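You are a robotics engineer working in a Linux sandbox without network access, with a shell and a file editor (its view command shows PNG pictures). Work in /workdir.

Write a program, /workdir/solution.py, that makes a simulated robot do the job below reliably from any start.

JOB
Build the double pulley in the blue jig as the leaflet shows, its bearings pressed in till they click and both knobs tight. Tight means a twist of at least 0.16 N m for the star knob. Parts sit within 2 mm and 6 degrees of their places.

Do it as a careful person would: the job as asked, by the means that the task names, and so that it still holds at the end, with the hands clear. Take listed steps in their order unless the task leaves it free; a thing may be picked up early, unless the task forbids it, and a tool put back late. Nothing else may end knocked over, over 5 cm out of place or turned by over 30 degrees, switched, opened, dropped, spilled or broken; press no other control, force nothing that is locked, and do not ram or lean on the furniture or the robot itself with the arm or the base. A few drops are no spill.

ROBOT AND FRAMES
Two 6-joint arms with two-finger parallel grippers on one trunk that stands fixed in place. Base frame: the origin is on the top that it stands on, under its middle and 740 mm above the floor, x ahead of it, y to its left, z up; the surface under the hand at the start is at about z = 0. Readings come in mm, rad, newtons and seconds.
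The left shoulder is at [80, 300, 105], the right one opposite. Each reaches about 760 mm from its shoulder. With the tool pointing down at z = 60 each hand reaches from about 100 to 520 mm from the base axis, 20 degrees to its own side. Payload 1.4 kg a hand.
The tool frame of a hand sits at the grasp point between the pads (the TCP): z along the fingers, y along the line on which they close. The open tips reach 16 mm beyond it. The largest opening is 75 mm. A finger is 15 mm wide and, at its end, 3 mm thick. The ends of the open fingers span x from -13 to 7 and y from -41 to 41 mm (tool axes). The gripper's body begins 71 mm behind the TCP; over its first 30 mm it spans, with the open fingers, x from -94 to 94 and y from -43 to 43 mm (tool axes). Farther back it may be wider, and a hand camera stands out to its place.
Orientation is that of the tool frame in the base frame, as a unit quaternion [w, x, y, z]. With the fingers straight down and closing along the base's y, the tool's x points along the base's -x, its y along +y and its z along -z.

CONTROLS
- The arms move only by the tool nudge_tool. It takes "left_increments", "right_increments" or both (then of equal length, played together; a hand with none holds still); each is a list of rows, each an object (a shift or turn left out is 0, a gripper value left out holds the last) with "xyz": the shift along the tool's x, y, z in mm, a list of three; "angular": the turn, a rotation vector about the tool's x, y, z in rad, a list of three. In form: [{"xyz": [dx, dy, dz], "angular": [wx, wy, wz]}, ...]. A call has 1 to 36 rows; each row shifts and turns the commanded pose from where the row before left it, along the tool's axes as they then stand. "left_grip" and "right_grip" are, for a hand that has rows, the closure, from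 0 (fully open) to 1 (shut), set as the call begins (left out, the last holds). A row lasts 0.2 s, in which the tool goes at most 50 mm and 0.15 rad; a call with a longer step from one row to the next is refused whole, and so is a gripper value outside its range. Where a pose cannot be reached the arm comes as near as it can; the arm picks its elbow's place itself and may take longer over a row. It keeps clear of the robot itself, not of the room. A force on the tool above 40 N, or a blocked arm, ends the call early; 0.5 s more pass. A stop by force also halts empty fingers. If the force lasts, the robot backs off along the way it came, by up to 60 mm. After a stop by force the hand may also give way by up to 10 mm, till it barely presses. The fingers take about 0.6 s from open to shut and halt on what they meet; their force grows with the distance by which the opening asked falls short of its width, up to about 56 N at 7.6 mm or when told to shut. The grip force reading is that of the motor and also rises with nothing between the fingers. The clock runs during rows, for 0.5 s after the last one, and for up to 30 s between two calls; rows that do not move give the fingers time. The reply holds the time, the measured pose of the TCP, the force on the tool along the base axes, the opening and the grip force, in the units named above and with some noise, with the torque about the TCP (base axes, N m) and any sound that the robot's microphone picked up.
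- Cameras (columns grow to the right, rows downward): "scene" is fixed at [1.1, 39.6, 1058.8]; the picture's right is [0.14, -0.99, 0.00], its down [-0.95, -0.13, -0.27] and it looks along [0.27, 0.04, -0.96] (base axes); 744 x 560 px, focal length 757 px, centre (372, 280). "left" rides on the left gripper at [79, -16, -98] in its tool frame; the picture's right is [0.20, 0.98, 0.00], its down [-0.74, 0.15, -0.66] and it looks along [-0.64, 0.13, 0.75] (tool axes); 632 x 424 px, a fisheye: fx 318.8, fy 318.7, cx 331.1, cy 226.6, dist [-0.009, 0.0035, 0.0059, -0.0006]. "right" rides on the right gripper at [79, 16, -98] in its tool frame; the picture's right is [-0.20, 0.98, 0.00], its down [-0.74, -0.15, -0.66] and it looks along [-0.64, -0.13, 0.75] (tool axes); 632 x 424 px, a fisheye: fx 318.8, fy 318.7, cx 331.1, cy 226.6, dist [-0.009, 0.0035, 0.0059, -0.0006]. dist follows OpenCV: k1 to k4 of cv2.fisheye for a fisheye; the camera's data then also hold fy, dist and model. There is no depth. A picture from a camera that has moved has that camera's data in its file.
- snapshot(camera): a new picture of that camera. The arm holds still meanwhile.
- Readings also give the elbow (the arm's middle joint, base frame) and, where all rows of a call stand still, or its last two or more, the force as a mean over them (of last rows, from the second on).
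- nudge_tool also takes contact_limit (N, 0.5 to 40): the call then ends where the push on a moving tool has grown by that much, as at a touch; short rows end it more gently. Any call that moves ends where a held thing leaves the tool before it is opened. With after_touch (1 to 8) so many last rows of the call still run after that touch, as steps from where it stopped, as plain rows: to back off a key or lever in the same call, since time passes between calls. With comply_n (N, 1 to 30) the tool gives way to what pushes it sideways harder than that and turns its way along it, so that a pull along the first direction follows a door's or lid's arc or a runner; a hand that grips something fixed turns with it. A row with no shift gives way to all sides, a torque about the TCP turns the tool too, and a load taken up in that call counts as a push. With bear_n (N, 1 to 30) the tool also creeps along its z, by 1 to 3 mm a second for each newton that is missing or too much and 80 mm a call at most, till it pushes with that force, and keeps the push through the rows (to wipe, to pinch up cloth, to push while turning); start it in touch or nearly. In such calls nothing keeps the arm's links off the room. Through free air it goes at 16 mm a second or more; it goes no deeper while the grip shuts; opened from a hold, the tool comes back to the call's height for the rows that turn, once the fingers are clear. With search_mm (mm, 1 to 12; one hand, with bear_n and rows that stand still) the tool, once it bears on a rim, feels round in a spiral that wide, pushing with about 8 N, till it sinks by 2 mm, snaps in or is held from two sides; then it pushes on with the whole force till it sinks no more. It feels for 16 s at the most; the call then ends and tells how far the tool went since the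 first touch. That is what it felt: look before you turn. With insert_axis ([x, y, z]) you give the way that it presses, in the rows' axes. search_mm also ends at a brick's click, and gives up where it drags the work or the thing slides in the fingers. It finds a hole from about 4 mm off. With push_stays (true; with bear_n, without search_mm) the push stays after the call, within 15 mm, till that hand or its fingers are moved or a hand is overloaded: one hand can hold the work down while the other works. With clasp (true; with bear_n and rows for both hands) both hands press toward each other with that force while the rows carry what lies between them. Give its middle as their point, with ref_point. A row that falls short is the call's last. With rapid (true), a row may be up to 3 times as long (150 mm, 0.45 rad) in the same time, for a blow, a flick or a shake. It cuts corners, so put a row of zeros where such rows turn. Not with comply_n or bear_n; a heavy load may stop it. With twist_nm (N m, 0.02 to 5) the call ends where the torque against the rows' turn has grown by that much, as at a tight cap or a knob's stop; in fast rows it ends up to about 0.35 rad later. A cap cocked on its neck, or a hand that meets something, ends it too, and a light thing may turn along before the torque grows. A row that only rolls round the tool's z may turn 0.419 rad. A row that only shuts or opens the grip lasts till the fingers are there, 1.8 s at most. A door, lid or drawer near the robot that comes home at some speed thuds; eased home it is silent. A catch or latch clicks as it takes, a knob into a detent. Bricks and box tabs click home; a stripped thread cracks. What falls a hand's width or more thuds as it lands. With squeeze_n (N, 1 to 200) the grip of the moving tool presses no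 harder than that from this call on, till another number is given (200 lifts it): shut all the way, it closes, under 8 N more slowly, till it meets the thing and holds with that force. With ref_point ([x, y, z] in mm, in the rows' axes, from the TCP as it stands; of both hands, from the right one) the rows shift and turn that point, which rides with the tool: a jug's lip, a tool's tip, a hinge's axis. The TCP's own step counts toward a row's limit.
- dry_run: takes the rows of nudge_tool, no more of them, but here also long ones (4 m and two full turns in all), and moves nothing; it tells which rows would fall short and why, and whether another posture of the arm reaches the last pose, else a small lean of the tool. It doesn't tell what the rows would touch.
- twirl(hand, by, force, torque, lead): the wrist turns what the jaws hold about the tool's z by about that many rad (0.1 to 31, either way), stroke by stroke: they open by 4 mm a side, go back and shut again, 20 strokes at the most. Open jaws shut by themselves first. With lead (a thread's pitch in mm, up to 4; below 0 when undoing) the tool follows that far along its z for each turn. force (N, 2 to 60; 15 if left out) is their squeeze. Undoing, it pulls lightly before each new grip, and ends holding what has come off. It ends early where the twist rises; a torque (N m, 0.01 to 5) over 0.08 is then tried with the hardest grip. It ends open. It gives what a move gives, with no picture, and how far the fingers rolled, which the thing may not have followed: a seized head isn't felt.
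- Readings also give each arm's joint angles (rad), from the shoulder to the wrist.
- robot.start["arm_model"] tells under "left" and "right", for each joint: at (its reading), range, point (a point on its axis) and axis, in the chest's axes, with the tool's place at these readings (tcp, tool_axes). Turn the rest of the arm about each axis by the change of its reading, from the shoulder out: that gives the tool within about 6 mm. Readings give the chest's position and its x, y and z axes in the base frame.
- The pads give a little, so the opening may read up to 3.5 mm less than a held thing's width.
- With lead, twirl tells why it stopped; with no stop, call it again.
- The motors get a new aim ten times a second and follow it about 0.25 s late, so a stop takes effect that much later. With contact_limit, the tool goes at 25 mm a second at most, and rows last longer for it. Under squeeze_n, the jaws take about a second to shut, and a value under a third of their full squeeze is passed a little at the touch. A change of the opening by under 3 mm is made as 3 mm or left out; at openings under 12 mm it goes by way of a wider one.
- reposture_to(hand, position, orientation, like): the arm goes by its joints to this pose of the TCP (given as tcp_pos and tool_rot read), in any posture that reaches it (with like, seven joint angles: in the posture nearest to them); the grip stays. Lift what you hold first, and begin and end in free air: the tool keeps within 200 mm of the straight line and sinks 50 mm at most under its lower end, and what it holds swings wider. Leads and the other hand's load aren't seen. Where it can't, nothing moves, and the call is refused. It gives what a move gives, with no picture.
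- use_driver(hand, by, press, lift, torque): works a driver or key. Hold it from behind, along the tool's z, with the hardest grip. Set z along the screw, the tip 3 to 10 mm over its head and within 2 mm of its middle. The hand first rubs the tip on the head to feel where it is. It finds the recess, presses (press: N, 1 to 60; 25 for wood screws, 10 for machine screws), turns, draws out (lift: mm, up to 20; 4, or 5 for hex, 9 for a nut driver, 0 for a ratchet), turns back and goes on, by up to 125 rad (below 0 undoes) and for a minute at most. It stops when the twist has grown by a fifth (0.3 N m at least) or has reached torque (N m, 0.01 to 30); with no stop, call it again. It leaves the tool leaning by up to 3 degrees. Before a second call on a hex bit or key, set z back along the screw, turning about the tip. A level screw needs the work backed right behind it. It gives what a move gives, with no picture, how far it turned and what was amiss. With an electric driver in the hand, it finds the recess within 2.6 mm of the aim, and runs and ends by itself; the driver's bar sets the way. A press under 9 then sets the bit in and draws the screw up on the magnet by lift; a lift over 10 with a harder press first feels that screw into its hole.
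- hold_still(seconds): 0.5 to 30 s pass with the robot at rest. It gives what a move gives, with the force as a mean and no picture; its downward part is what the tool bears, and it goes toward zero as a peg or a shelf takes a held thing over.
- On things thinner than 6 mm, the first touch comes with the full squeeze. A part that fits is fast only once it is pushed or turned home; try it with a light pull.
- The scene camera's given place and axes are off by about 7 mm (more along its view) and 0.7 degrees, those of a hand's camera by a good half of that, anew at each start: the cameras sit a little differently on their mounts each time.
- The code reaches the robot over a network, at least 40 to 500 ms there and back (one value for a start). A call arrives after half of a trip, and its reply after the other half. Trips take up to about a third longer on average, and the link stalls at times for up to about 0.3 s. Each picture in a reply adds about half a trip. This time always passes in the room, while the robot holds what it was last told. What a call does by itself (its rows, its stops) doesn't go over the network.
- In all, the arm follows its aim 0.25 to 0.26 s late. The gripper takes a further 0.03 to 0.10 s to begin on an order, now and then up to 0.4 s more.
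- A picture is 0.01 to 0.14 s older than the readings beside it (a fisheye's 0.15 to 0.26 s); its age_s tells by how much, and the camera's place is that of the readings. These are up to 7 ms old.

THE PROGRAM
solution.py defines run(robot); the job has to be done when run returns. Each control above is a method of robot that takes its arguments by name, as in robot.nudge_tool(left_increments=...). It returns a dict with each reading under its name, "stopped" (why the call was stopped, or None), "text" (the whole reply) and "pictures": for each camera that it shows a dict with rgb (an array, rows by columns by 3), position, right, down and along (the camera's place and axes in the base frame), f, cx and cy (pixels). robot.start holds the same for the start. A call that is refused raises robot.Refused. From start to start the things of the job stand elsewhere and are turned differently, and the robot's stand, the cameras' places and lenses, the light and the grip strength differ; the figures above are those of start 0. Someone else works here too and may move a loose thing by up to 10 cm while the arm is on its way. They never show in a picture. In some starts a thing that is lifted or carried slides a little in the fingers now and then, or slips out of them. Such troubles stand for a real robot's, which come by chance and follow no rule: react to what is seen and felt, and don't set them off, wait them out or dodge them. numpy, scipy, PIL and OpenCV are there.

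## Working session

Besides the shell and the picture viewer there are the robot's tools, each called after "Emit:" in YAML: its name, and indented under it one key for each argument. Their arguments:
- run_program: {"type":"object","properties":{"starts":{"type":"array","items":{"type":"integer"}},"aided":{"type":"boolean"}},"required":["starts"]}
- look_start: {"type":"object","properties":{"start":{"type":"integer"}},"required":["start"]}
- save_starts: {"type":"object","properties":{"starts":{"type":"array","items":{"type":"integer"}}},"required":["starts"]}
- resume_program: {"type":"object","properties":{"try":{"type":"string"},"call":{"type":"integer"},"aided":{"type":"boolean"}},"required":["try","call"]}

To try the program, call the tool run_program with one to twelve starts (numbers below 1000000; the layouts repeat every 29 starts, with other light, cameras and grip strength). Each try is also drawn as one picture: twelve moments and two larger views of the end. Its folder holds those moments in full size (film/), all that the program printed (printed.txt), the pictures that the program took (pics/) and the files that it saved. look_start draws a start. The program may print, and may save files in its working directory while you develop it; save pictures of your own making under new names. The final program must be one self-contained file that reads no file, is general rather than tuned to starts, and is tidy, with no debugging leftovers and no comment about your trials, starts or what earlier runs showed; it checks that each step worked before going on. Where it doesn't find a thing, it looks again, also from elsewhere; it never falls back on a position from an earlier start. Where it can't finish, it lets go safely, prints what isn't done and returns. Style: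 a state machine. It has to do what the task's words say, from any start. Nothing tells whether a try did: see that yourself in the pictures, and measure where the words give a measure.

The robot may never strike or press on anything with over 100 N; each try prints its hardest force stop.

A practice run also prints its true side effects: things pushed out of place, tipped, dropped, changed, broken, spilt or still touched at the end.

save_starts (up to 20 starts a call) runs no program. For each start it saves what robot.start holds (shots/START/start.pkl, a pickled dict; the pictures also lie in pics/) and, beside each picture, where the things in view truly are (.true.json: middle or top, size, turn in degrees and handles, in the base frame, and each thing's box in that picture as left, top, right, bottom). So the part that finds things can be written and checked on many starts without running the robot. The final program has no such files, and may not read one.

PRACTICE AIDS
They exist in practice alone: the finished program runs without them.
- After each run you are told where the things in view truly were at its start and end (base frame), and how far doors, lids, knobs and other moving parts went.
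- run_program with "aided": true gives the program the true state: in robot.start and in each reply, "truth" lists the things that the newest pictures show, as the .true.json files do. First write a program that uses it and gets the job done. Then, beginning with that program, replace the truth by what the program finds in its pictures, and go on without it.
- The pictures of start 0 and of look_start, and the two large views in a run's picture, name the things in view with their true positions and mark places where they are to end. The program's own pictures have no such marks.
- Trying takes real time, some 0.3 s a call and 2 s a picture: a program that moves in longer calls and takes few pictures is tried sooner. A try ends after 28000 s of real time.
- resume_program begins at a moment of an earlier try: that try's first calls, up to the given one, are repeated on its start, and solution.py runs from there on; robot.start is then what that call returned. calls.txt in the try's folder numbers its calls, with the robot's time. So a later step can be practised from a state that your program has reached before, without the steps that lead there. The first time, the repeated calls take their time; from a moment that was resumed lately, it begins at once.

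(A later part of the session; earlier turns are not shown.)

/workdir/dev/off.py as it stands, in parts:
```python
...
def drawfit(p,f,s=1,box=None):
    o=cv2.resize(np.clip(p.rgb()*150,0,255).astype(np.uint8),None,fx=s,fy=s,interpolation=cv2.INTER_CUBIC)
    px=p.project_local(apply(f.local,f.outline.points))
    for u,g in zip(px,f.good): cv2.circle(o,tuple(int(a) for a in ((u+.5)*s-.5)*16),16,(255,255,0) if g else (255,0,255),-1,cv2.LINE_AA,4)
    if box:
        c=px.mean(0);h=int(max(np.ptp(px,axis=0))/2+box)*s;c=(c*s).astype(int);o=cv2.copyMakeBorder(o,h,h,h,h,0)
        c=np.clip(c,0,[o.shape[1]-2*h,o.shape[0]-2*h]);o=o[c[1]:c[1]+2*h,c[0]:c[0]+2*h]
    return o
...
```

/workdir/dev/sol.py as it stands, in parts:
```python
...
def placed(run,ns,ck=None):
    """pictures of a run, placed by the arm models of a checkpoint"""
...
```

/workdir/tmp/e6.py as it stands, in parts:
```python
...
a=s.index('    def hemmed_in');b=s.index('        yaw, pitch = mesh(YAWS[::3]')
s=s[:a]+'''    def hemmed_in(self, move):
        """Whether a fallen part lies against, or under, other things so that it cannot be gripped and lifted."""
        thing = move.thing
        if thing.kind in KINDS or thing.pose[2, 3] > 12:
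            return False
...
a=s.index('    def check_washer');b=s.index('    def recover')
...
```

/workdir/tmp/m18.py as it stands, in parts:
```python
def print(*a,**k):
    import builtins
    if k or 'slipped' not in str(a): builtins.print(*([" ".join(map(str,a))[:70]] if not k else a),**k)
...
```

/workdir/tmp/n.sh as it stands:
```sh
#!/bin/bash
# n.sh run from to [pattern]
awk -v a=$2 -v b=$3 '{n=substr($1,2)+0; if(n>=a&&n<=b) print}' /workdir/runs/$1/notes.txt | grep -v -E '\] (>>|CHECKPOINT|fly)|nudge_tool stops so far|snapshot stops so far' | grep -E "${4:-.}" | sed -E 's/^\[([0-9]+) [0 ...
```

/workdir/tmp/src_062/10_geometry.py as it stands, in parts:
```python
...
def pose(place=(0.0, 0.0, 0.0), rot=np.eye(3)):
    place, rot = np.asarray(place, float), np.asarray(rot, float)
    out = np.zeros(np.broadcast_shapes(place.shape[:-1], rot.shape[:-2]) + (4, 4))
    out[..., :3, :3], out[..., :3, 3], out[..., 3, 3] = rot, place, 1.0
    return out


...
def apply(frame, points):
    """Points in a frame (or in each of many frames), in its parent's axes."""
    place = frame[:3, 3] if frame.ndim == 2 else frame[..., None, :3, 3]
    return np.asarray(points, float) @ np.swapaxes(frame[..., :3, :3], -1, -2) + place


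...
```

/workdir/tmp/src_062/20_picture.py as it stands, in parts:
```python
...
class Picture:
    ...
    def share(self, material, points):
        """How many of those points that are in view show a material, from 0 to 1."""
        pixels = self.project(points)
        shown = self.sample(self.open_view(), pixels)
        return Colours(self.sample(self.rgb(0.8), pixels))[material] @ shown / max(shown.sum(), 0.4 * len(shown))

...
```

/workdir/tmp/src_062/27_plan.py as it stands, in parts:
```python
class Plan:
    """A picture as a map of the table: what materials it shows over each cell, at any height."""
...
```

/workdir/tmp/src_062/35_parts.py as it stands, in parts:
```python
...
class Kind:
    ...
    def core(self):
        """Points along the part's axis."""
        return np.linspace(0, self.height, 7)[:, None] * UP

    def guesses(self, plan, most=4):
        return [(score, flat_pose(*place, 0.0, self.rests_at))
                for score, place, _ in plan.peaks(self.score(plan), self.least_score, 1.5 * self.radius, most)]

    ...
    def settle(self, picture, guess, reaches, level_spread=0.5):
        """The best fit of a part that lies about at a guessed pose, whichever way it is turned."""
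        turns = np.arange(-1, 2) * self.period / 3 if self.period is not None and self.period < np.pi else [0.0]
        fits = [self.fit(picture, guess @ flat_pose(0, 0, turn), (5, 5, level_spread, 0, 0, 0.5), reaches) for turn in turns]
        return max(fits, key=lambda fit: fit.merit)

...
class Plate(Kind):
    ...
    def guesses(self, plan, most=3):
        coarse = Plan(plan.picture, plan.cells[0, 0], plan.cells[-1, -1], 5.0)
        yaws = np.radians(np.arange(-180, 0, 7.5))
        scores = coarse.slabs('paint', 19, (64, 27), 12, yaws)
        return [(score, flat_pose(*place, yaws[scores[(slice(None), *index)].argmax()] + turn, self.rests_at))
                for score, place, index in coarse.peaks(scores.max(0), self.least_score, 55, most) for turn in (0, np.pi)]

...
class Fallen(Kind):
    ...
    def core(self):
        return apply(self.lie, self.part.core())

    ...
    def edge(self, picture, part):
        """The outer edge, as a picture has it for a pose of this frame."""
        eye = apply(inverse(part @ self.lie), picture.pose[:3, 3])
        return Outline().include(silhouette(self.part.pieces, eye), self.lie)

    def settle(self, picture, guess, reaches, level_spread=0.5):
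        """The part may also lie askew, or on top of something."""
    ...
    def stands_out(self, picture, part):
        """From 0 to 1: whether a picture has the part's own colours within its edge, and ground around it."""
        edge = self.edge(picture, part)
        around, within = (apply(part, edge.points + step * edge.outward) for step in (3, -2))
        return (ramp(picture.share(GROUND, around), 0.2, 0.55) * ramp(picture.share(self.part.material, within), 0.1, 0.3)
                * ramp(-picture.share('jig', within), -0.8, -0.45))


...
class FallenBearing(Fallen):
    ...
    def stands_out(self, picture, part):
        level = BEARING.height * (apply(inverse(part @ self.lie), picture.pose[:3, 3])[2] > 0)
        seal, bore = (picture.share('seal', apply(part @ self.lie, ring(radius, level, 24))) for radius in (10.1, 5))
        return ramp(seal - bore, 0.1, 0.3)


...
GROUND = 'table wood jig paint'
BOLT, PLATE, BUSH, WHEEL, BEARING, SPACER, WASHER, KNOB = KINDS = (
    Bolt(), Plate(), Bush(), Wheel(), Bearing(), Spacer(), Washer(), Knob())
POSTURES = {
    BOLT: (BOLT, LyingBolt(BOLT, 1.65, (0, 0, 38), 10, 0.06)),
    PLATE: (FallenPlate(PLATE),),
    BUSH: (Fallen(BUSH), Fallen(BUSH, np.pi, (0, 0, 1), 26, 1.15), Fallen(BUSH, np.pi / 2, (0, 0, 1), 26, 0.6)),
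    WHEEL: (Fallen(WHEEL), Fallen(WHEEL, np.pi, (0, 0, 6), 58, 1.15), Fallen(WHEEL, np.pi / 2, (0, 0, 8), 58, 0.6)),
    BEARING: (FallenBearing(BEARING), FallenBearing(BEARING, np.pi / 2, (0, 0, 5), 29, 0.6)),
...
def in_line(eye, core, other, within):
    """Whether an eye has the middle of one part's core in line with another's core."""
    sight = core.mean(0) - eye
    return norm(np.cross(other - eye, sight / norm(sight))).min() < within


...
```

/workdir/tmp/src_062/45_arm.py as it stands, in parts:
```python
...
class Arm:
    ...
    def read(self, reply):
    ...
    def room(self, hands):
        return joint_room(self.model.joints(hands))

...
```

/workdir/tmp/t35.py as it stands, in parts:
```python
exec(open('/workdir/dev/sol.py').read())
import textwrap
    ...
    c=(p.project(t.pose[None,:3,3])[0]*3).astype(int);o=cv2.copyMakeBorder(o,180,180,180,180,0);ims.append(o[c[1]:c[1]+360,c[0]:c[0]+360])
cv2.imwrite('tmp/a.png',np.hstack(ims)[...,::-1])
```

Emit:
run_program:
  starts: [373,374,375,376,377,378]
  aided: true

```text
start 373: the program ran to its end; ended at 928 s after 551 calls; force stops 0; side effects: none; picture: runs/063_start373/film.png
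truly, at the start (base frame, mm): side plate middle [243.0, 347.0, 18.0], turned -99.0 degrees; side plate middle [331.0, 333.0, 18.0], turned -99.0 degrees; axle bolt middle [334.0, 114.0, 26.0], turned -161.0 degrees; flanged bush middle [249.0, 129.0, 5.0], turned 43.0 degrees; pulley wheel middle [37.0, -135.0, 8.0], turned 158.0 degrees; spacer middle [214.0, -243.0, 4.0], turned 165.0 degrees; washer middle [262.0, -387.0, 17.0], turned -97.0 degrees; axle bolt middle [404.0, 116.0, 26.0], turned 64.0 degrees; flanged bush middle [163.0, 88.0, 5.0], turned 91.0 degrees; pulley wheel middle [128.0, -163.0, 8.0], turned 109.0 degrees; spacer middle [155.0, -444.0, 4.0], turned -67.0 degrees; washer middle [313.0, -393.0, 17.0], turned -97.0 degrees; ball bearing middle [424.0, -111.0, 5.0], turned 144.0 degrees; star knob middle [384.0, -25.0, 11.0], turned -96.0 degrees; ball bearing middle [367.0, -291.0, 5.0], turned 26.0 degrees; star knob middle [288.0, -171.0, 11.0], turned -23.0 degrees
truly, at the end (base frame, mm): side plate middle [243.0, 347.0, 18.0], turned -99.0 degrees; side plate middle [277.0, -25.0, 18.0], turned -90.0 degrees; axle bolt middle [277.0, -65.0, 36.0], turned 150.0 degrees; flanged bush middle [278.0, 15.0, 24.0], turned 122.0 degrees; pulley wheel middle [37.0, -135.0, 8.0], turned 158.0 degrees; spacer middle [214.0, -243.0, 4.0], turned 165.0 degrees; washer middle [262.0, -387.0, 17.0], turned -97.0 degrees; axle bolt middle [278.0, 15.0, 36.0], turned 30.0 degrees; flanged bush middle [236.0, 172.0, 5.0], turned 164.0 degrees; pulley wheel middle [128.0, -163.0, 8.0], turned 109.0 degrees; spacer middle [155.0, -444.0, 4.0], turned -67.0 degrees; washer middle [313.0, -393.0, 17.0], turned -97.0 degrees; ball bearing middle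 [424.0, -111.0, 5.0], turned 144.0 degrees; star knob middle [384.0, -25.0, 11.0], turned -96.0 degrees; ball bearing middle [367.0, -291.0, 5.0], turned 26.0 degrees; star knob middle [288.0, -171.0, 11.0], turned -23.0 degrees
Setback: the fingers met something over the axle bolt
Setback: the fingers met something over the axle bolt
Setback: row 1 steps farther than a row can; nothing moved
Setback: the flanged bush does not show under the hand
Setback: the flanged bush does not show under the hand
Setback: the grip on the flanged bush is 22 mm wide
Setback: the grip on the flanged bush is 0 mm wide
Setback: the grip on the flanged bush is 0 mm wide
Not done: flanged bush on the right, pulley wheel on the left, pulley 
drops [0, 4]

start 374: the program ran to its end; ended at 1154 s after 752 calls; force stops 0; side effects: none; picture: runs/063_start374/film.png
truly, at the start (base frame, mm): side plate middle [189.0, 457.0, 18.0], turned -70.0 degrees; side plate middle [273.0, 488.0, 18.0], turned -70.0 degrees; axle bolt middle [414.0, 297.0, 26.0], turned 1.0 degrees; flanged bush middle [469.0, 287.0, 5.0], turned -106.0 degrees; pulley wheel middle [273.0, -100.0, 8.0], turned 174.0 degrees; spacer middle [191.0, 166.0, 4.0], turned 124.0 degrees; washer middle [350.0, -212.0, 17.0], turned -56.0 degrees; axle bolt middle [468.0, 140.0, 26.0], turned 42.0 degrees; flanged bush middle [425.0, 201.0, 5.0], turned 30.0 degrees; pulley wheel middle [123.0, -103.0, 8.0], turned 30.0 degrees; spacer middle [368.0, -24.0, 4.0], turned -83.0 degrees; washer middle [393.0, -183.0, 17.0], turned -56.0 degrees; ball bearing middle [264.0, -17.0, 5.0], turned -24.0 degrees; star knob middle [453.0, -42.0, 11.0], turned -138.0 degrees; ball bearing middle [429.0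, 57.0, 5.0], turned -127.0 degrees; star knob middle [250.0, 321.0, 11.0], turned -5.0 degrees
truly, at the end (base frame, mm): side plate middle [328.0, 126.0, 48.0], turned -89.0 degrees; side plate middle [328.0, 126.0, 18.0], turned -89.0 degrees; axle bolt middle [328.0, 165.0, 36.0], turned -90.0 degrees; pulley wheel middle [328.0, 86.0, 30.0], turned -173.0 degrees; washer middle [329.0, 86.0, 51.0], turned -70.0 degrees; axle bolt middle [328.0, 85.0, 36.0], turned -30.0 degrees; pulley wheel middle [328.0, 165.0, 30.0], turned 74.0 degrees; washer middle [328.0, 166.0, 51.0], turned -26.0 degrees; star knob middle [453.0, -42.0, 11.0], turned -138.0 degrees; star knob middle [282.0, 302.0, 11.0], turned -83.0 degrees; washer pegs middle [372.0, -198.0, 10.0], turned -56.0 degrees; pulley leaflet middle [606.0, 157.0, 133.0], turned -88.0 degrees; enamel mug middle [568.0, -405.0, 40.0], turned 50.0 degrees; hex key middle [548.0, -235.0, 3.0], turned -115.0 degrees; plate rest middle [231.0, 473.0, 8.0], turned -70.0 degrees; tape measure middle [638.0, -205.0, 33.0], turned -70.0 degrees
Setback: the grip on the flanged bush is 0 mm wide
rrupt('watchdog')
                  ^^^^^^^^^^^^^^^^^^^^^^^^^^^^^^^^^^^
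KeyboardInterrupt: watchdog

drops [0, 4, 5, 8, 9, 12, 14]

start 375: the program ran to its end; ended at 1296 s after 765 calls; force stops 0; side effects: pulley plate low is still touched; pulley washer is still touched; picture: runs/063_start375/film.png
truly, at the start (base frame, mm): side plate middle [293.0, 213.0, 18.0], turned -123.0 degrees; side plate middle [368.0, 163.0, 18.0], turned -123.0 degrees; axle bolt middle [141.0, -110.0, 26.0], turned -142.0 degrees; flanged bush middle [126.0, 2.0, 5.0], turned -127.0 degrees; pulley wheel middle [472.0, -448.0, 8.0], turned -78.0 degrees; spacer middle [392.0, -425.0, 4.0], turned -101.0 degrees; washer middle [192.0, -522.0, 17.0], turned -124.0 degrees; axle bolt middle [284.0, -3.0, 26.0], turned -1.0 degrees; flanged bush middle [423.0, -290.0, 5.0], turned -158.0 degrees; pulley wheel middle [208.0, -220.0, 8.0], turned -67.0 degrees; spacer middle [402.0, -369.0, 4.0], turned 60.0 degrees; washer middle [235.0, -551.0, 17.0], turned -124.0 degrees; ball bearing middle [250.0, -92.0, 5.0], turned 56.0 degrees; star knob middle [396.0, 9.0, 11.0], turned 131.0 degrees; ball bearing middle [189.0, -300.0, 5.0], turned 7.0 degrees; star knob middle [149.0, -423.0, 11.0], turned -26.0 degrees
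truly, at the end (base frame, mm): side plate middle [327.0, -174.0, 48.0], turned -90.0 degrees; side plate middle [328.0, -175.0, 18.0], turned -90.0 degrees; axle bolt middle [327.0, -215.0, 36.0], turned -30.0 degrees; pulley wheel middle [327.0, -215.0, 30.0], turned -78.0 degrees; spacer middle [327.0, -215.0, 43.0], turned -157.0 degrees; washer middle [192.0, -522.0, 17.0], turned -124.0 degrees; axle bolt middle [328.0, -135.0, 36.0], turned 29.0 degrees; pulley wheel middle [328.0, -135.0, 30.0], turned -27.0 degrees; spacer middle [327.0, -135.0, 42.0], turned 59.0 degrees; washer middle [328.0, -134.0, 51.0], turned -169.0 degrees; ball bearing middle [328.0, -135.0, 33.0], turned 28.0 degrees; star knob middle [396.0, 9.0, 11.0], turned 131.0 degrees; ball bearing middle [327.0, -215.0, 34.0], turned 9.0 degrees; star knob middle [149.0, -423.0, 11.0], turned -26.0 degrees; pencil middle [538.0, 345.0, 4.0], turned -75.0 degrees; plate rest middle [330.0, 188.0, 8.0], turned -123.0 degrees
Setback: the fingers met something over the spacer
rrupt('watchdog')
                  ^^^^^^^^^^^^^^^^^^^^^^^^^^^^^^^^^^^
KeyboardInterrupt: watchdog

drops [1, 3, 5, 7, 10, 12]

start 376: the program ran to its end; ended at 1302 s after 832 calls; force stops 0; side effects: none; picture: runs/063_start376/film.png
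truly, at the start (base frame, mm): side plate middle [231.0, 404.0, 18.0], turned -103.0 degrees; side plate middle [319.0, 384.0, 18.0], turned -103.0 degrees; axle bolt middle [382.0, 237.0, 26.0], turned 85.0 degrees; flanged bush middle [227.0, 93.0, 5.0], turned 4.0 degrees; pulley wheel middle [210.0, 0.0, 8.0], turned 15.0 degrees; spacer middle [367.0, -138.0, 4.0], turned 133.0 degrees; washer middle [232.0, -351.0, 17.0], turned -89.0 degrees; axle bolt middle [244.0, 296.0, 26.0], turned -33.0 degrees; flanged bush middle [254.0, 184.0, 5.0], turned -69.0 degrees; pulley wheel middle [439.0, 157.0, 8.0], turned -73.0 degrees; spacer middle [443.0, -244.0, 4.0], turned 125.0 degrees; washer middle [284.0, -350.0, 17.0], turned -89.0 degrees; ball bearing middle [260.0, -141.0, 5.0], turned 50.0 degrees; star knob middle [449.0, 39.0, 11.0], turned 163.0 degrees; ball bearing middle [191.0, -441.0, 5.0], turned 149.0 degrees; star knob middle [322.0, -273.0, 11.0], turned 5.0 degrees
truly, at the end (base frame, mm): side plate middle [327.0, 26.0, 48.0], turned -90.0 degrees; side plate middle [328.0, 25.0, 18.0], turned -90.0 degrees; axle bolt middle [328.0, 65.0, 36.0], turned 90.0 degrees; pulley wheel middle [328.0, 65.0, 30.0], turned 44.0 degrees; washer middle [325.0, 58.0, 59.0], turned -169.0 degrees; axle bolt middle [327.0, -15.0, 36.0], turned -30.0 degrees; pulley wheel middle [327.0, -15.0, 30.0], turned 174.0 degrees; washer middle [327.0, -15.0, 51.0], turned -91.0 degrees; star knob middle [449.0, 39.0, 11.0], turned 163.0 degrees; star knob middle [322.0, -273.0, 11.0], turned 5.0 degrees; washer pegs middle [258.0, -351.0, 10.0], turned -89.0 degrees; plate rest middle [275.0, 394.0, 8.0], turned -103.0 degrees; hex key middle [548.0, -335.0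, 3.0], turned -115.0 degrees; enamel mug middle [568.0, -505.0, 40.0], turned 50.0 degrees; pencil middle [538.0, 545.0, 4.0], turned -75.0 degrees; notebook middle [608.0, 375.0, 7.0], turned -84.0 degrees
Not done: washer on the left, star knob on the left, star knob on the 
drops [1, 4, 6, 7, 10, 13]

start 377: the program ran to its end; ended at 1161 s after 812 calls; force stops 0; side effects: pulley knob is still touched; picture: runs/063_start377/film.png
truly, at the start (base frame, mm): side plate middle [230.0, 337.0, 18.0], turned -96.0 degrees; side plate middle [320.0, 328.0, 18.0], turned -96.0 degrees; axle bolt middle [249.0, 55.0, 26.0], turned -92.0 degrees; flanged bush middle [433.0, 69.0, 5.0], turned 40.0 degrees; pulley wheel middle [149.0, -153.0, 8.0], turned 150.0 degrees; spacer middle [341.0, -191.0, 4.0], turned 0.0 degrees; washer middle [294.0, -293.0, 17.0], turned -104.0 degrees; axle bolt middle [204.0, 12.0, 26.0], turned 99.0 degrees; flanged bush middle [441.0, 179.0, 5.0], turned 34.0 degrees; pulley wheel middle [433.0, -302.0, 8.0], turned 25.0 degrees; spacer middle [200.0, -82.0, 4.0], turned 4.0 degrees; washer middle [344.0, -306.0, 17.0], turned -104.0 degrees; ball bearing middle [257.0, -6.0, 5.0], turned -35.0 degrees; star knob middle [209.0, 121.0, 11.0], turned -172.0 degrees; ball bearing middle [399.0, -145.0, 5.0], turned 36.0 degrees; star knob middle [407.0, -29.0, 11.0], turned -101.0 degrees
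truly, at the end (base frame, mm): side plate middle [327.0, 25.0, 18.0], turned -90.0 degrees; side plate middle [327.0, 25.0, 48.0], turned -90.0 degrees; axle bolt middle [328.0, -15.0, 36.0], turned 30.0 degrees; pulley wheel middle [328.0, 65.0, 30.0], turned -146.0 degrees; washer middle [328.0, -15.0, 51.0], turned -107.0 degrees; axle bolt middle [327.0, 65.0, 36.0], turned 90.0 degrees; pulley wheel middle [328.0, -15.0, 30.0], turned -22.0 degrees; washer middle [328.0, 65.0, 51.0], turned -101.0 degrees; star knob middle [327.0, 64.0, 72.0], turned -102.0 degrees; star knob middle [407.0, -29.0, 11.0], turned -101.0 degrees; washer pegs middle [319.0, -299.0, 10.0], turned -104.0 degrees; pulley leaflet middle [588.0, -12.0, 133.0], turned -94.0 degrees; hex key middle [548.0, -335.0, 3.0], turned -115.0 degrees; plate rest middle [275.0, 332.0, 8.0], turned -96.0 degrees; enamel mug middle [568.0, -505.0, 40.0], turned 50.0 degrees; tape measure middle [638.0, -305.0, 33.0], turned -70.0 degrees
Setback: the flanged bush does not show under the hand
rrupt('watchdog')
                  ^^^^^^^^^^^^^^^^^^^^^^^^^^^^^^^^^^^
KeyboardInterrupt: watchdog

drops [0, 4, 5, 7, 9, 12]

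start 378: the program ran to its end; ended at 1119 s after 722 calls; force stops 0; side effects: none; picture: runs/063_start378/film.png
truly, at the start (base frame, mm): side plate middle [306.0, 296.0, 18.0], turned -68.0 degrees; side plate middle [390.0, 330.0, 18.0], turned -68.0 degrees; axle bolt middle [379.0, -38.0, 26.0], turned 61.0 degrees; flanged bush middle [196.0, 208.0, 5.0], turned -122.0 degrees; pulley wheel middle [205.0, -325.0, 8.0], turned 41.0 degrees; spacer middle [482.0, -235.0, 4.0], turned 130.0 degrees; washer middle [253.0, -235.0, 17.0], turned -93.0 degrees; axle bolt middle [260.0, 6.0, 26.0], turned -178.0 degrees; flanged bush middle [464.0, 48.0, 5.0], turned -72.0 degrees; pulley wheel middle [382.0, -296.0, 8.0], turned -71.0 degrees; spacer middle [74.0, -61.0, 4.0], turned 41.0 degrees; washer middle [305.0, -238.0, 17.0], turned -93.0 degrees; ball bearing middle [306.0, -148.0, 5.0], turned -16.0 degrees; star knob middle [433.0, -76.0, 11.0], turned -73.0 degrees; ball bearing middle [293.0, 160.0, 5.0], turned -111.0 degrees; star knob middle [194.0, -19.0, 11.0], turned -80.0 degrees
truly, at the end (base frame, mm): side plate middle [328.0, 25.0, 18.0], turned -89.0 degrees; side plate middle [390.0, 330.0, 18.0], turned -68.0 degrees; axle bolt middle [328.0, -15.0, 36.0], turned -90.0 degrees; pulley wheel middle [328.0, 65.0, 30.0], turned 98.0 degrees; spacer middle [328.0, -14.0, 43.0], turned 129.0 degrees; washer middle [253.0, -235.0, 17.0], turned -93.0 degrees; axle bolt middle [328.0, 65.0, 36.0], turned -150.0 degrees; pulley wheel middle [328.0, -14.0, 30.0], turned -119.0 degrees; spacer middle [341.0, 54.0, 42.0], turned 55.0 degrees; washer middle [305.0, -238.0, 17.0], turned -93.0 degrees; ball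 bearing middle [328.0, -14.0, 34.0], turned -74.0 degrees; star knob middle [433.0, -76.0, 11.0], turned -73.0 degrees; ball bearing middle [328.0, 65.0, 34.0], turned -128.0 degrees; star knob middle [194.0, -19.0, 11.0], turned -80.0 degrees; plate rest middle [348.0, 313.0, 8.0], turned -68.0 degrees; washer pegs middle [279.0, -236.0, 10.0], turned -93.0 degrees
Setback: the robot's own body is in the left arm's way
Not done: spacer on the left, side plate, washer on the left, washer o
drops [1, 3, 5, 8, 9]
```

```bash
cd /workdir; for s in 376 378; do n=$(grep INJECT runs/063_start$s/notes.txt | tail -1 | sed -E 's/^\[([0-9]+).*/\1/'); echo "== $s"; W=125 tmp/n.sh 063_start$s $n $((n+130)) 'DO|SETB|INJ|DROP|SEATED|felt|way out|fallen|look_at' | head -16; done; echo == 373; W=125 tmp/n.sh 063_start373 330 560 'DO|SETB|INJ|DROP|way out|tip |gripped|grasp' | head -48; grep -B6 "row 1 steps" runs/063_start373/notes.txt | cut -c1-150
```

```text
== 376
732 INJECT 13 washer [323.9 58.4 88.8]
735 SETBACK the washer slipped out of the right hand 
735 DROP washer [322.7 57.6 87.9] <325,58 z46-72 y-169 t39> <327,-15 z49-52 y-91 t0>
738 SEATED? washer on the left 0.1 [-0.9 -0.4 8.5] <325,58 z46-72 y-169 t39>
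741 SEATED? washer on the left 0.0 [0.0 -0.0 -0.1] <325,58 z46-72 y-169 t39>
743 SEATED? washer on the left 0.1 [-0.0 0.0 3.0] <325,58 z46-72 y-169 t39>
745 SEATED? side plate 0.8 [-0.0 0.0 -0.2] <327,26 z46-49 y-90 t0>
747 SEATED? washer on the right 0.7 [0.2 -0.3 0.6] <327,-15 z49-52 y-91 t0>
== 378
552 INJECT 9 spacer [337.1 50.5 91.3 ]
555 SETBACK the spacer slipped out of the left hand 
555 DROP spacer [336.6 50.1 91. ] <482,-235 z0-8 y130 t0> <341,54 z38-47 y55 t180>
558 SEATED? spacer on the left 0.2 [0.3 -1.2 2.9] <341,54 z38-47 y55 t180>
560 SEATED? spacer on the left 0.0 [-0.0 0.2 10.4] <341,54 z38-47 y55 t180>
562 SEATED? spacer on the left 0.0 [0.4 0.3 9.3] <341,54 z38-47 y55 t180>
562 fallen spacer 0.0 [312.7 -57.1 1.8 ] 1.0 0.6 0.4 0.2 <341,54 z38-47 y55 t180>
564 SEATED? ball bearing on the left 0.8 [-0.1 0.9 -0.7] <328,65 z29-39 y-128 t0>
566 SEATED? ball bearing on the right 0.8 [0.2 -0.1 0.8] <328,-14 z29-39 y-74 t0>
566 DO spacer on the left right 7.8 False [312.7 -57.1] 0.0 pitch 0.3
569 look_at spacer 0.0 [2.1 7.4 -0.6]
569 fallen spacer 0.0 [338.2 47.7 37.6 ] 1.0 0.6 0.6 0.3 <341,54 z38-47 y55 t180>
569 DO spacer on the right left 1.4 False [338.2 47.7] 0.0 pitch 0.1
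572 look_at spacer 0.5 [0.0 0.3 2.0]
581 DO spacer on the right right 0.0 False [471.9 -244.1] 0.0 pitch 0.0
584 look_at spacer 1.0 [5.7 0.9 0.0]
== 373
336 grasp off [-0.9 0.3 -0.0] <331,333 z16-19 y-99 t0>
337 gripped 55.5
362 DO flanged bush on the left left 0.0 False [249.5 110.1] 0.0 pitch 0.0
371 grasp off [-0.3 0.5 -0.6] <249,129 z0-9 y43 t0>
372 gripped 14.1
394 DO flanged bush on the right left 0.0 False [162.2 73.4] 0.0 pitch 0.0
402 grasp off [0.3 1.1 -0.6] <163,88 z0-9 y91 t0>
403 gripped 14.1
407 INJECT 4 flanged bush [277.2 -29.0 94.1]
410 SETBACK the flanged bush slipped out of the left hand 
410 DROP flanged bush [278.1 -28.7 93.8] <278,15 z19-28 y122 t0> <293,-25 z19-28 y20 t180>
422 DO flanged bush on the right left 20.4 False [287.7 -49.7] 1.5 pitch 0.3
427 SETBACK the flanged bush does not show under the hand 
430 DO flanged bush on the right right 15.9 False [287.6 -48.7] 1.5 pitch 0.2
433 DO flanged bush on the right left 12.9 False [282.5 -52.4] 1.5 pitch 0.3
438 SETBACK the flanged bush does not show under the hand 
441 DO flanged bush on the right left 12.6 False [282.9 -51.3] 1.5 pitch 0.3
443 DO flanged bush on the right left 0.4 False [286.0 -44.9 ] 0.0 pitch 0.1
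446 DO flanged bush on the right left 1.4 False [287.3 -43.9] 0.0 pitch 0.1
448 DO flanged bush on the right left 7.0 False [285.8 -47.5] 3.1 pitch 0.7
454 DO flanged bush on the right right 6.7 False [286.1 -44.1] 3.1 pitch 0.7
460 DO flanged bush on the right left 8.1 False [285.3 -46.3] 3.1 pitch 0.7
463 DO flanged bush on the right right 13.7 False [285.9 -44.7] 3.1 pitch 0.7
466 DO flanged bush on the right left 8.1 False [285.8 -45.8] 3.1 pitch 0.7
477 grasp off [-0.1 -1.1 0.7] <293,-25 z19-29 y20 t180>
478 gripped 22.0
479 SETBACK the grip on the flanged bush is 22 mm wide 
482 DO flanged bush on the right left 13.9 False [277.8 -50.5] 3.1 pitch 0.7
484 DO flanged bush on the right left 0.4 False [287.2 -45.0] 0.0 pitch 0.1
492 grasp off [-1.0 0.1 -0.0] <294,-25 z19-28 y17 t180>
493 gripped 0.0
494 SETBACK the grip on the flanged bush is 0 mm wide 
497 DO flanged bush on the right left 0.4 False [289.2 -44.3] 0.0 pitch 0.1
505 grasp off [-0.1 -0.6 0.0] <295,-31 z19-28 y12 t180>
506 gripped 0.0
507 SETBACK the grip on the flanged bush is 0 mm wide 
510 DO flanged bush on the right left 0.7 False [286.9 -51.8] 0.0 pitch 0.0
512 DO flanged bush on the right left 2.0 False [288.5 -49.1 ] 0.0 pitch 0.2
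514 DO flanged bush on the right left 2.0 False [286.9 -55.0] 0.0 pitch 0.3
516 DO flanged bush on the right left 1.9 False [290.5 -48.9] 0.0 pitch 0.3
518 DO flanged bush on the right left 1.7 False [287.6 -52.8] 0.0 pitch 0.2
520 DO flanged bush on the right left 2.4 False [288.9 -50.3] 0.0 pitch 0.3
522 DO flanged bush on the right left 2.1 False [287.8 -53.3] 0.0 pitch 0.0
524 DO flanged bush on the right left 8.0 False [287.9 -51.9 ] 3.1 pitch 0.7
533 grasp off [0.0 -0.7 0.1] <295,-32 z19-28 y12 t180>
534 gripped 24.7
534 tip 4.2 [-1.3 -1.2] [3.8 4.3] [300. 160. 81.5]
[237 361s 371] fly right [0.   0.08 0.16 0.24 0.32 0.4  0.48 0.56]
[239 366s 375] >> choose
[239 366s 375] >> search
[240 366s 377] fly right [12.32  1.56  0.16  0.24  8.22  0.4   0.48  0.56]
[241 371s 380]   robot: nudge_tool right hand out of reach, approached as far as the arm can: row 13 (row 13: joint 4 at its end (1 is at the shoulder
[241 371s 380] glide off [ 186.84 -145.2     0.44]
[242 371s 380] REFUSED nudge_tool row 1 steps farther than a row can; nothing moved
[242 371s 380] SETBACK row 1 steps farther than a row can; nothing moved 
```

```bash
cd /workdir && sed -n 47,58p src/20_picture.py; cat > tmp/t36.py <<'E'
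exec(open('/workdir/dev/sol.py').read())
ims=[]
for run,ns,K,loc in (('063_start378',[558,560,562,564,566,569,572],SPACER,(13,29,38.4)),('063_start376',[738,741,743,745,747],WASHER,(-3,33,58))):
    job,ps=placed(run,ns);k=POSTURES[K][0];at=job.room.jig@pose(loc)
    for p in ps:
        plan=Plan(p,at[:2,3]-170,at[:2,3]+170,2.0)
        G=[(round(s,2),g) for s,g in k.guesses(plan) if in_line(p.pose[:3,3],apply(g,k.core()),apply(at,k.core()),12)]
        f=k.settle(p,at,(10,5,2));e=k.edge(p,f.pose)
        print(p.n,[(s,round(k.settle(p,g,(10,5,2)).share,2)) for s,g in G],'direct',(f.pose[:3,3]-at[:3,3]).round(),round(f.pose[2,2],2),round(f.share,2),'plain',round(k.stands_out(p,f.pose),2),round(p.share(GROUND,apply(f.pose,e.points+3*e.outward)),2),round(p.share(GROUND+' black seal',apply(f.pose,e.points+3*e.outward)),2))
        ims.append(cv2.resize(drawfit(p,f,3,30),(300,300)))
cv2.imwrite('tmp/a.png',np.vstack([np.hstack(ims[i:i+4]) for i in (0,4,8)])[...,::-1])
E
python3 tmp/t36.py
```

```text
                * ramp(self.red - self.blue, -0.42, -0.3))

    def is_black(self):
        return np.maximum(self.is_grey() * ramp(-self.value, -0.85, -0.65),
                          ramp(-self.value, -0.3, -0.2) * ramp(self.blue, -0.4, -0.25) * ramp(-self.red, -0.4, -0.25))

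    def is_white(self):
        return self.is_grey() * ramp(self.value, 0.75, 1.0)

    def is_steel(self):
        return self.is_grey() * ramp(self.value, 0.3, 0.42)

558 [] direct [-0. -1. -0.] 1.0 0.51 plain 0.64 0.42 0.83
560 [] direct [-0. -1.  1.] 1.0 0.39 plain 0.42 0.35 0.91
562 [] direct [-2.  0.  1.] 1.0 0.44 plain 0.51 0.38 0.88
564 [(0.27, np.float64(0.23))] direct [-1.  1.  1.] 1.0 0.56 plain 0.63 0.42 0.94
566 [(0.31, np.float64(0.11))] direct [-0. -2.  1.] 1.0 0.12 plain 0.13 0.25 0.91
569 [(0.31, np.float64(0.75))] direct [-1.  1. -1.] 1.0 0.73 plain 0.73 0.46 0.96
572 [(0.28, np.float64(0.27))] direct [-0.  1.  1.] 1.0 0.59 plain 0.67 0.43 0.96
738 [(0.49, np.float64(0.26)), (0.26, np.float64(0.46))] direct [ 1. -1. -0.] 1.0 0.28 plain 1.0 0.88 0.98
741 [(0.41, np.float64(0.78)), (0.41, np.float64(0.81))] direct [ 0. -1. -0.] 1.0 0.31 plain 1.0 1.0 1.0
743 [(0.3, np.float64(0.23))] direct [ 1.  1. -4.] 0.94 0.07 plain 0.26 0.95 0.95
745 [(0.54, np.float64(0.26)), (0.28, np.float64(0.06))] direct [-0. -2. -0.] 1.0 0.32 plain 1.0 0.91 0.97
747 [(0.47, np.float64(0.34))] direct [ 1. -2.  0.] 1.0 0.33 plain 1.0 1.0 1.0
```

View /workdir/tmp/a.png

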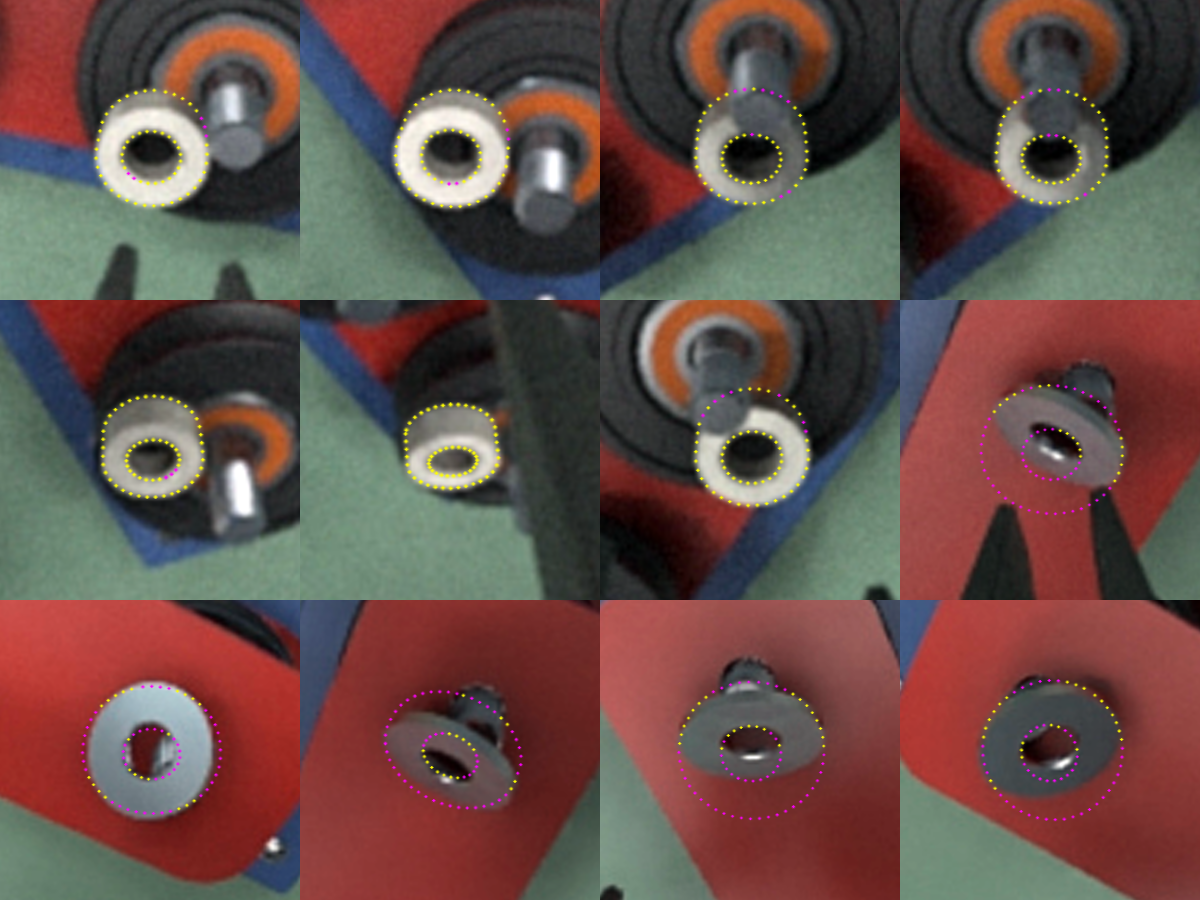

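```bash
cd /workdir && ls && ls src tmp/src_062 && diff -r src tmp/src_062; wc -l solution.py tmp/final_062.py
```

```text
build.py
dev
final.py
pics
runs
shots
solution.py
src
start0
tmp
src:
00_head.py
10_geometry.py
20_picture.py
25_fingers.py
27_plan.py
30_jig.py
35_parts.py
40_model.py
45_arm.py
50_room.py
60_survey.py
70_plan.py
75_hands.py
77_knob.py
80_job.py
90_run.py

tmp/src_062:
00_head.py
10_geometry.py
20_picture.py
25_fingers.py
27_plan.py
30_jig.py
35_parts.py
40_model.py
45_arm.py
50_room.py
60_survey.py
70_plan.py
75_hands.py
77_knob.py
80_job.py
90_run.py
diff -r src/80_job.py tmp/src_062/80_job.py
17c17
<         self.move = self.fitter = self.winder = self.seen = self.lost_at = None
---
>         self.move = self.fitter = self.winder = self.seen = None
19a20
>         self.lost_at = np.array([300.0, 0.0, 0.0])
45c46
<         self.after_setback, self.lost_at = self.choose, self.room.jig[:3, 3]
---
>         self.after_setback = self.choose
  2875 solution.py
  2740 tmp/final_062.py
  5615 total
```

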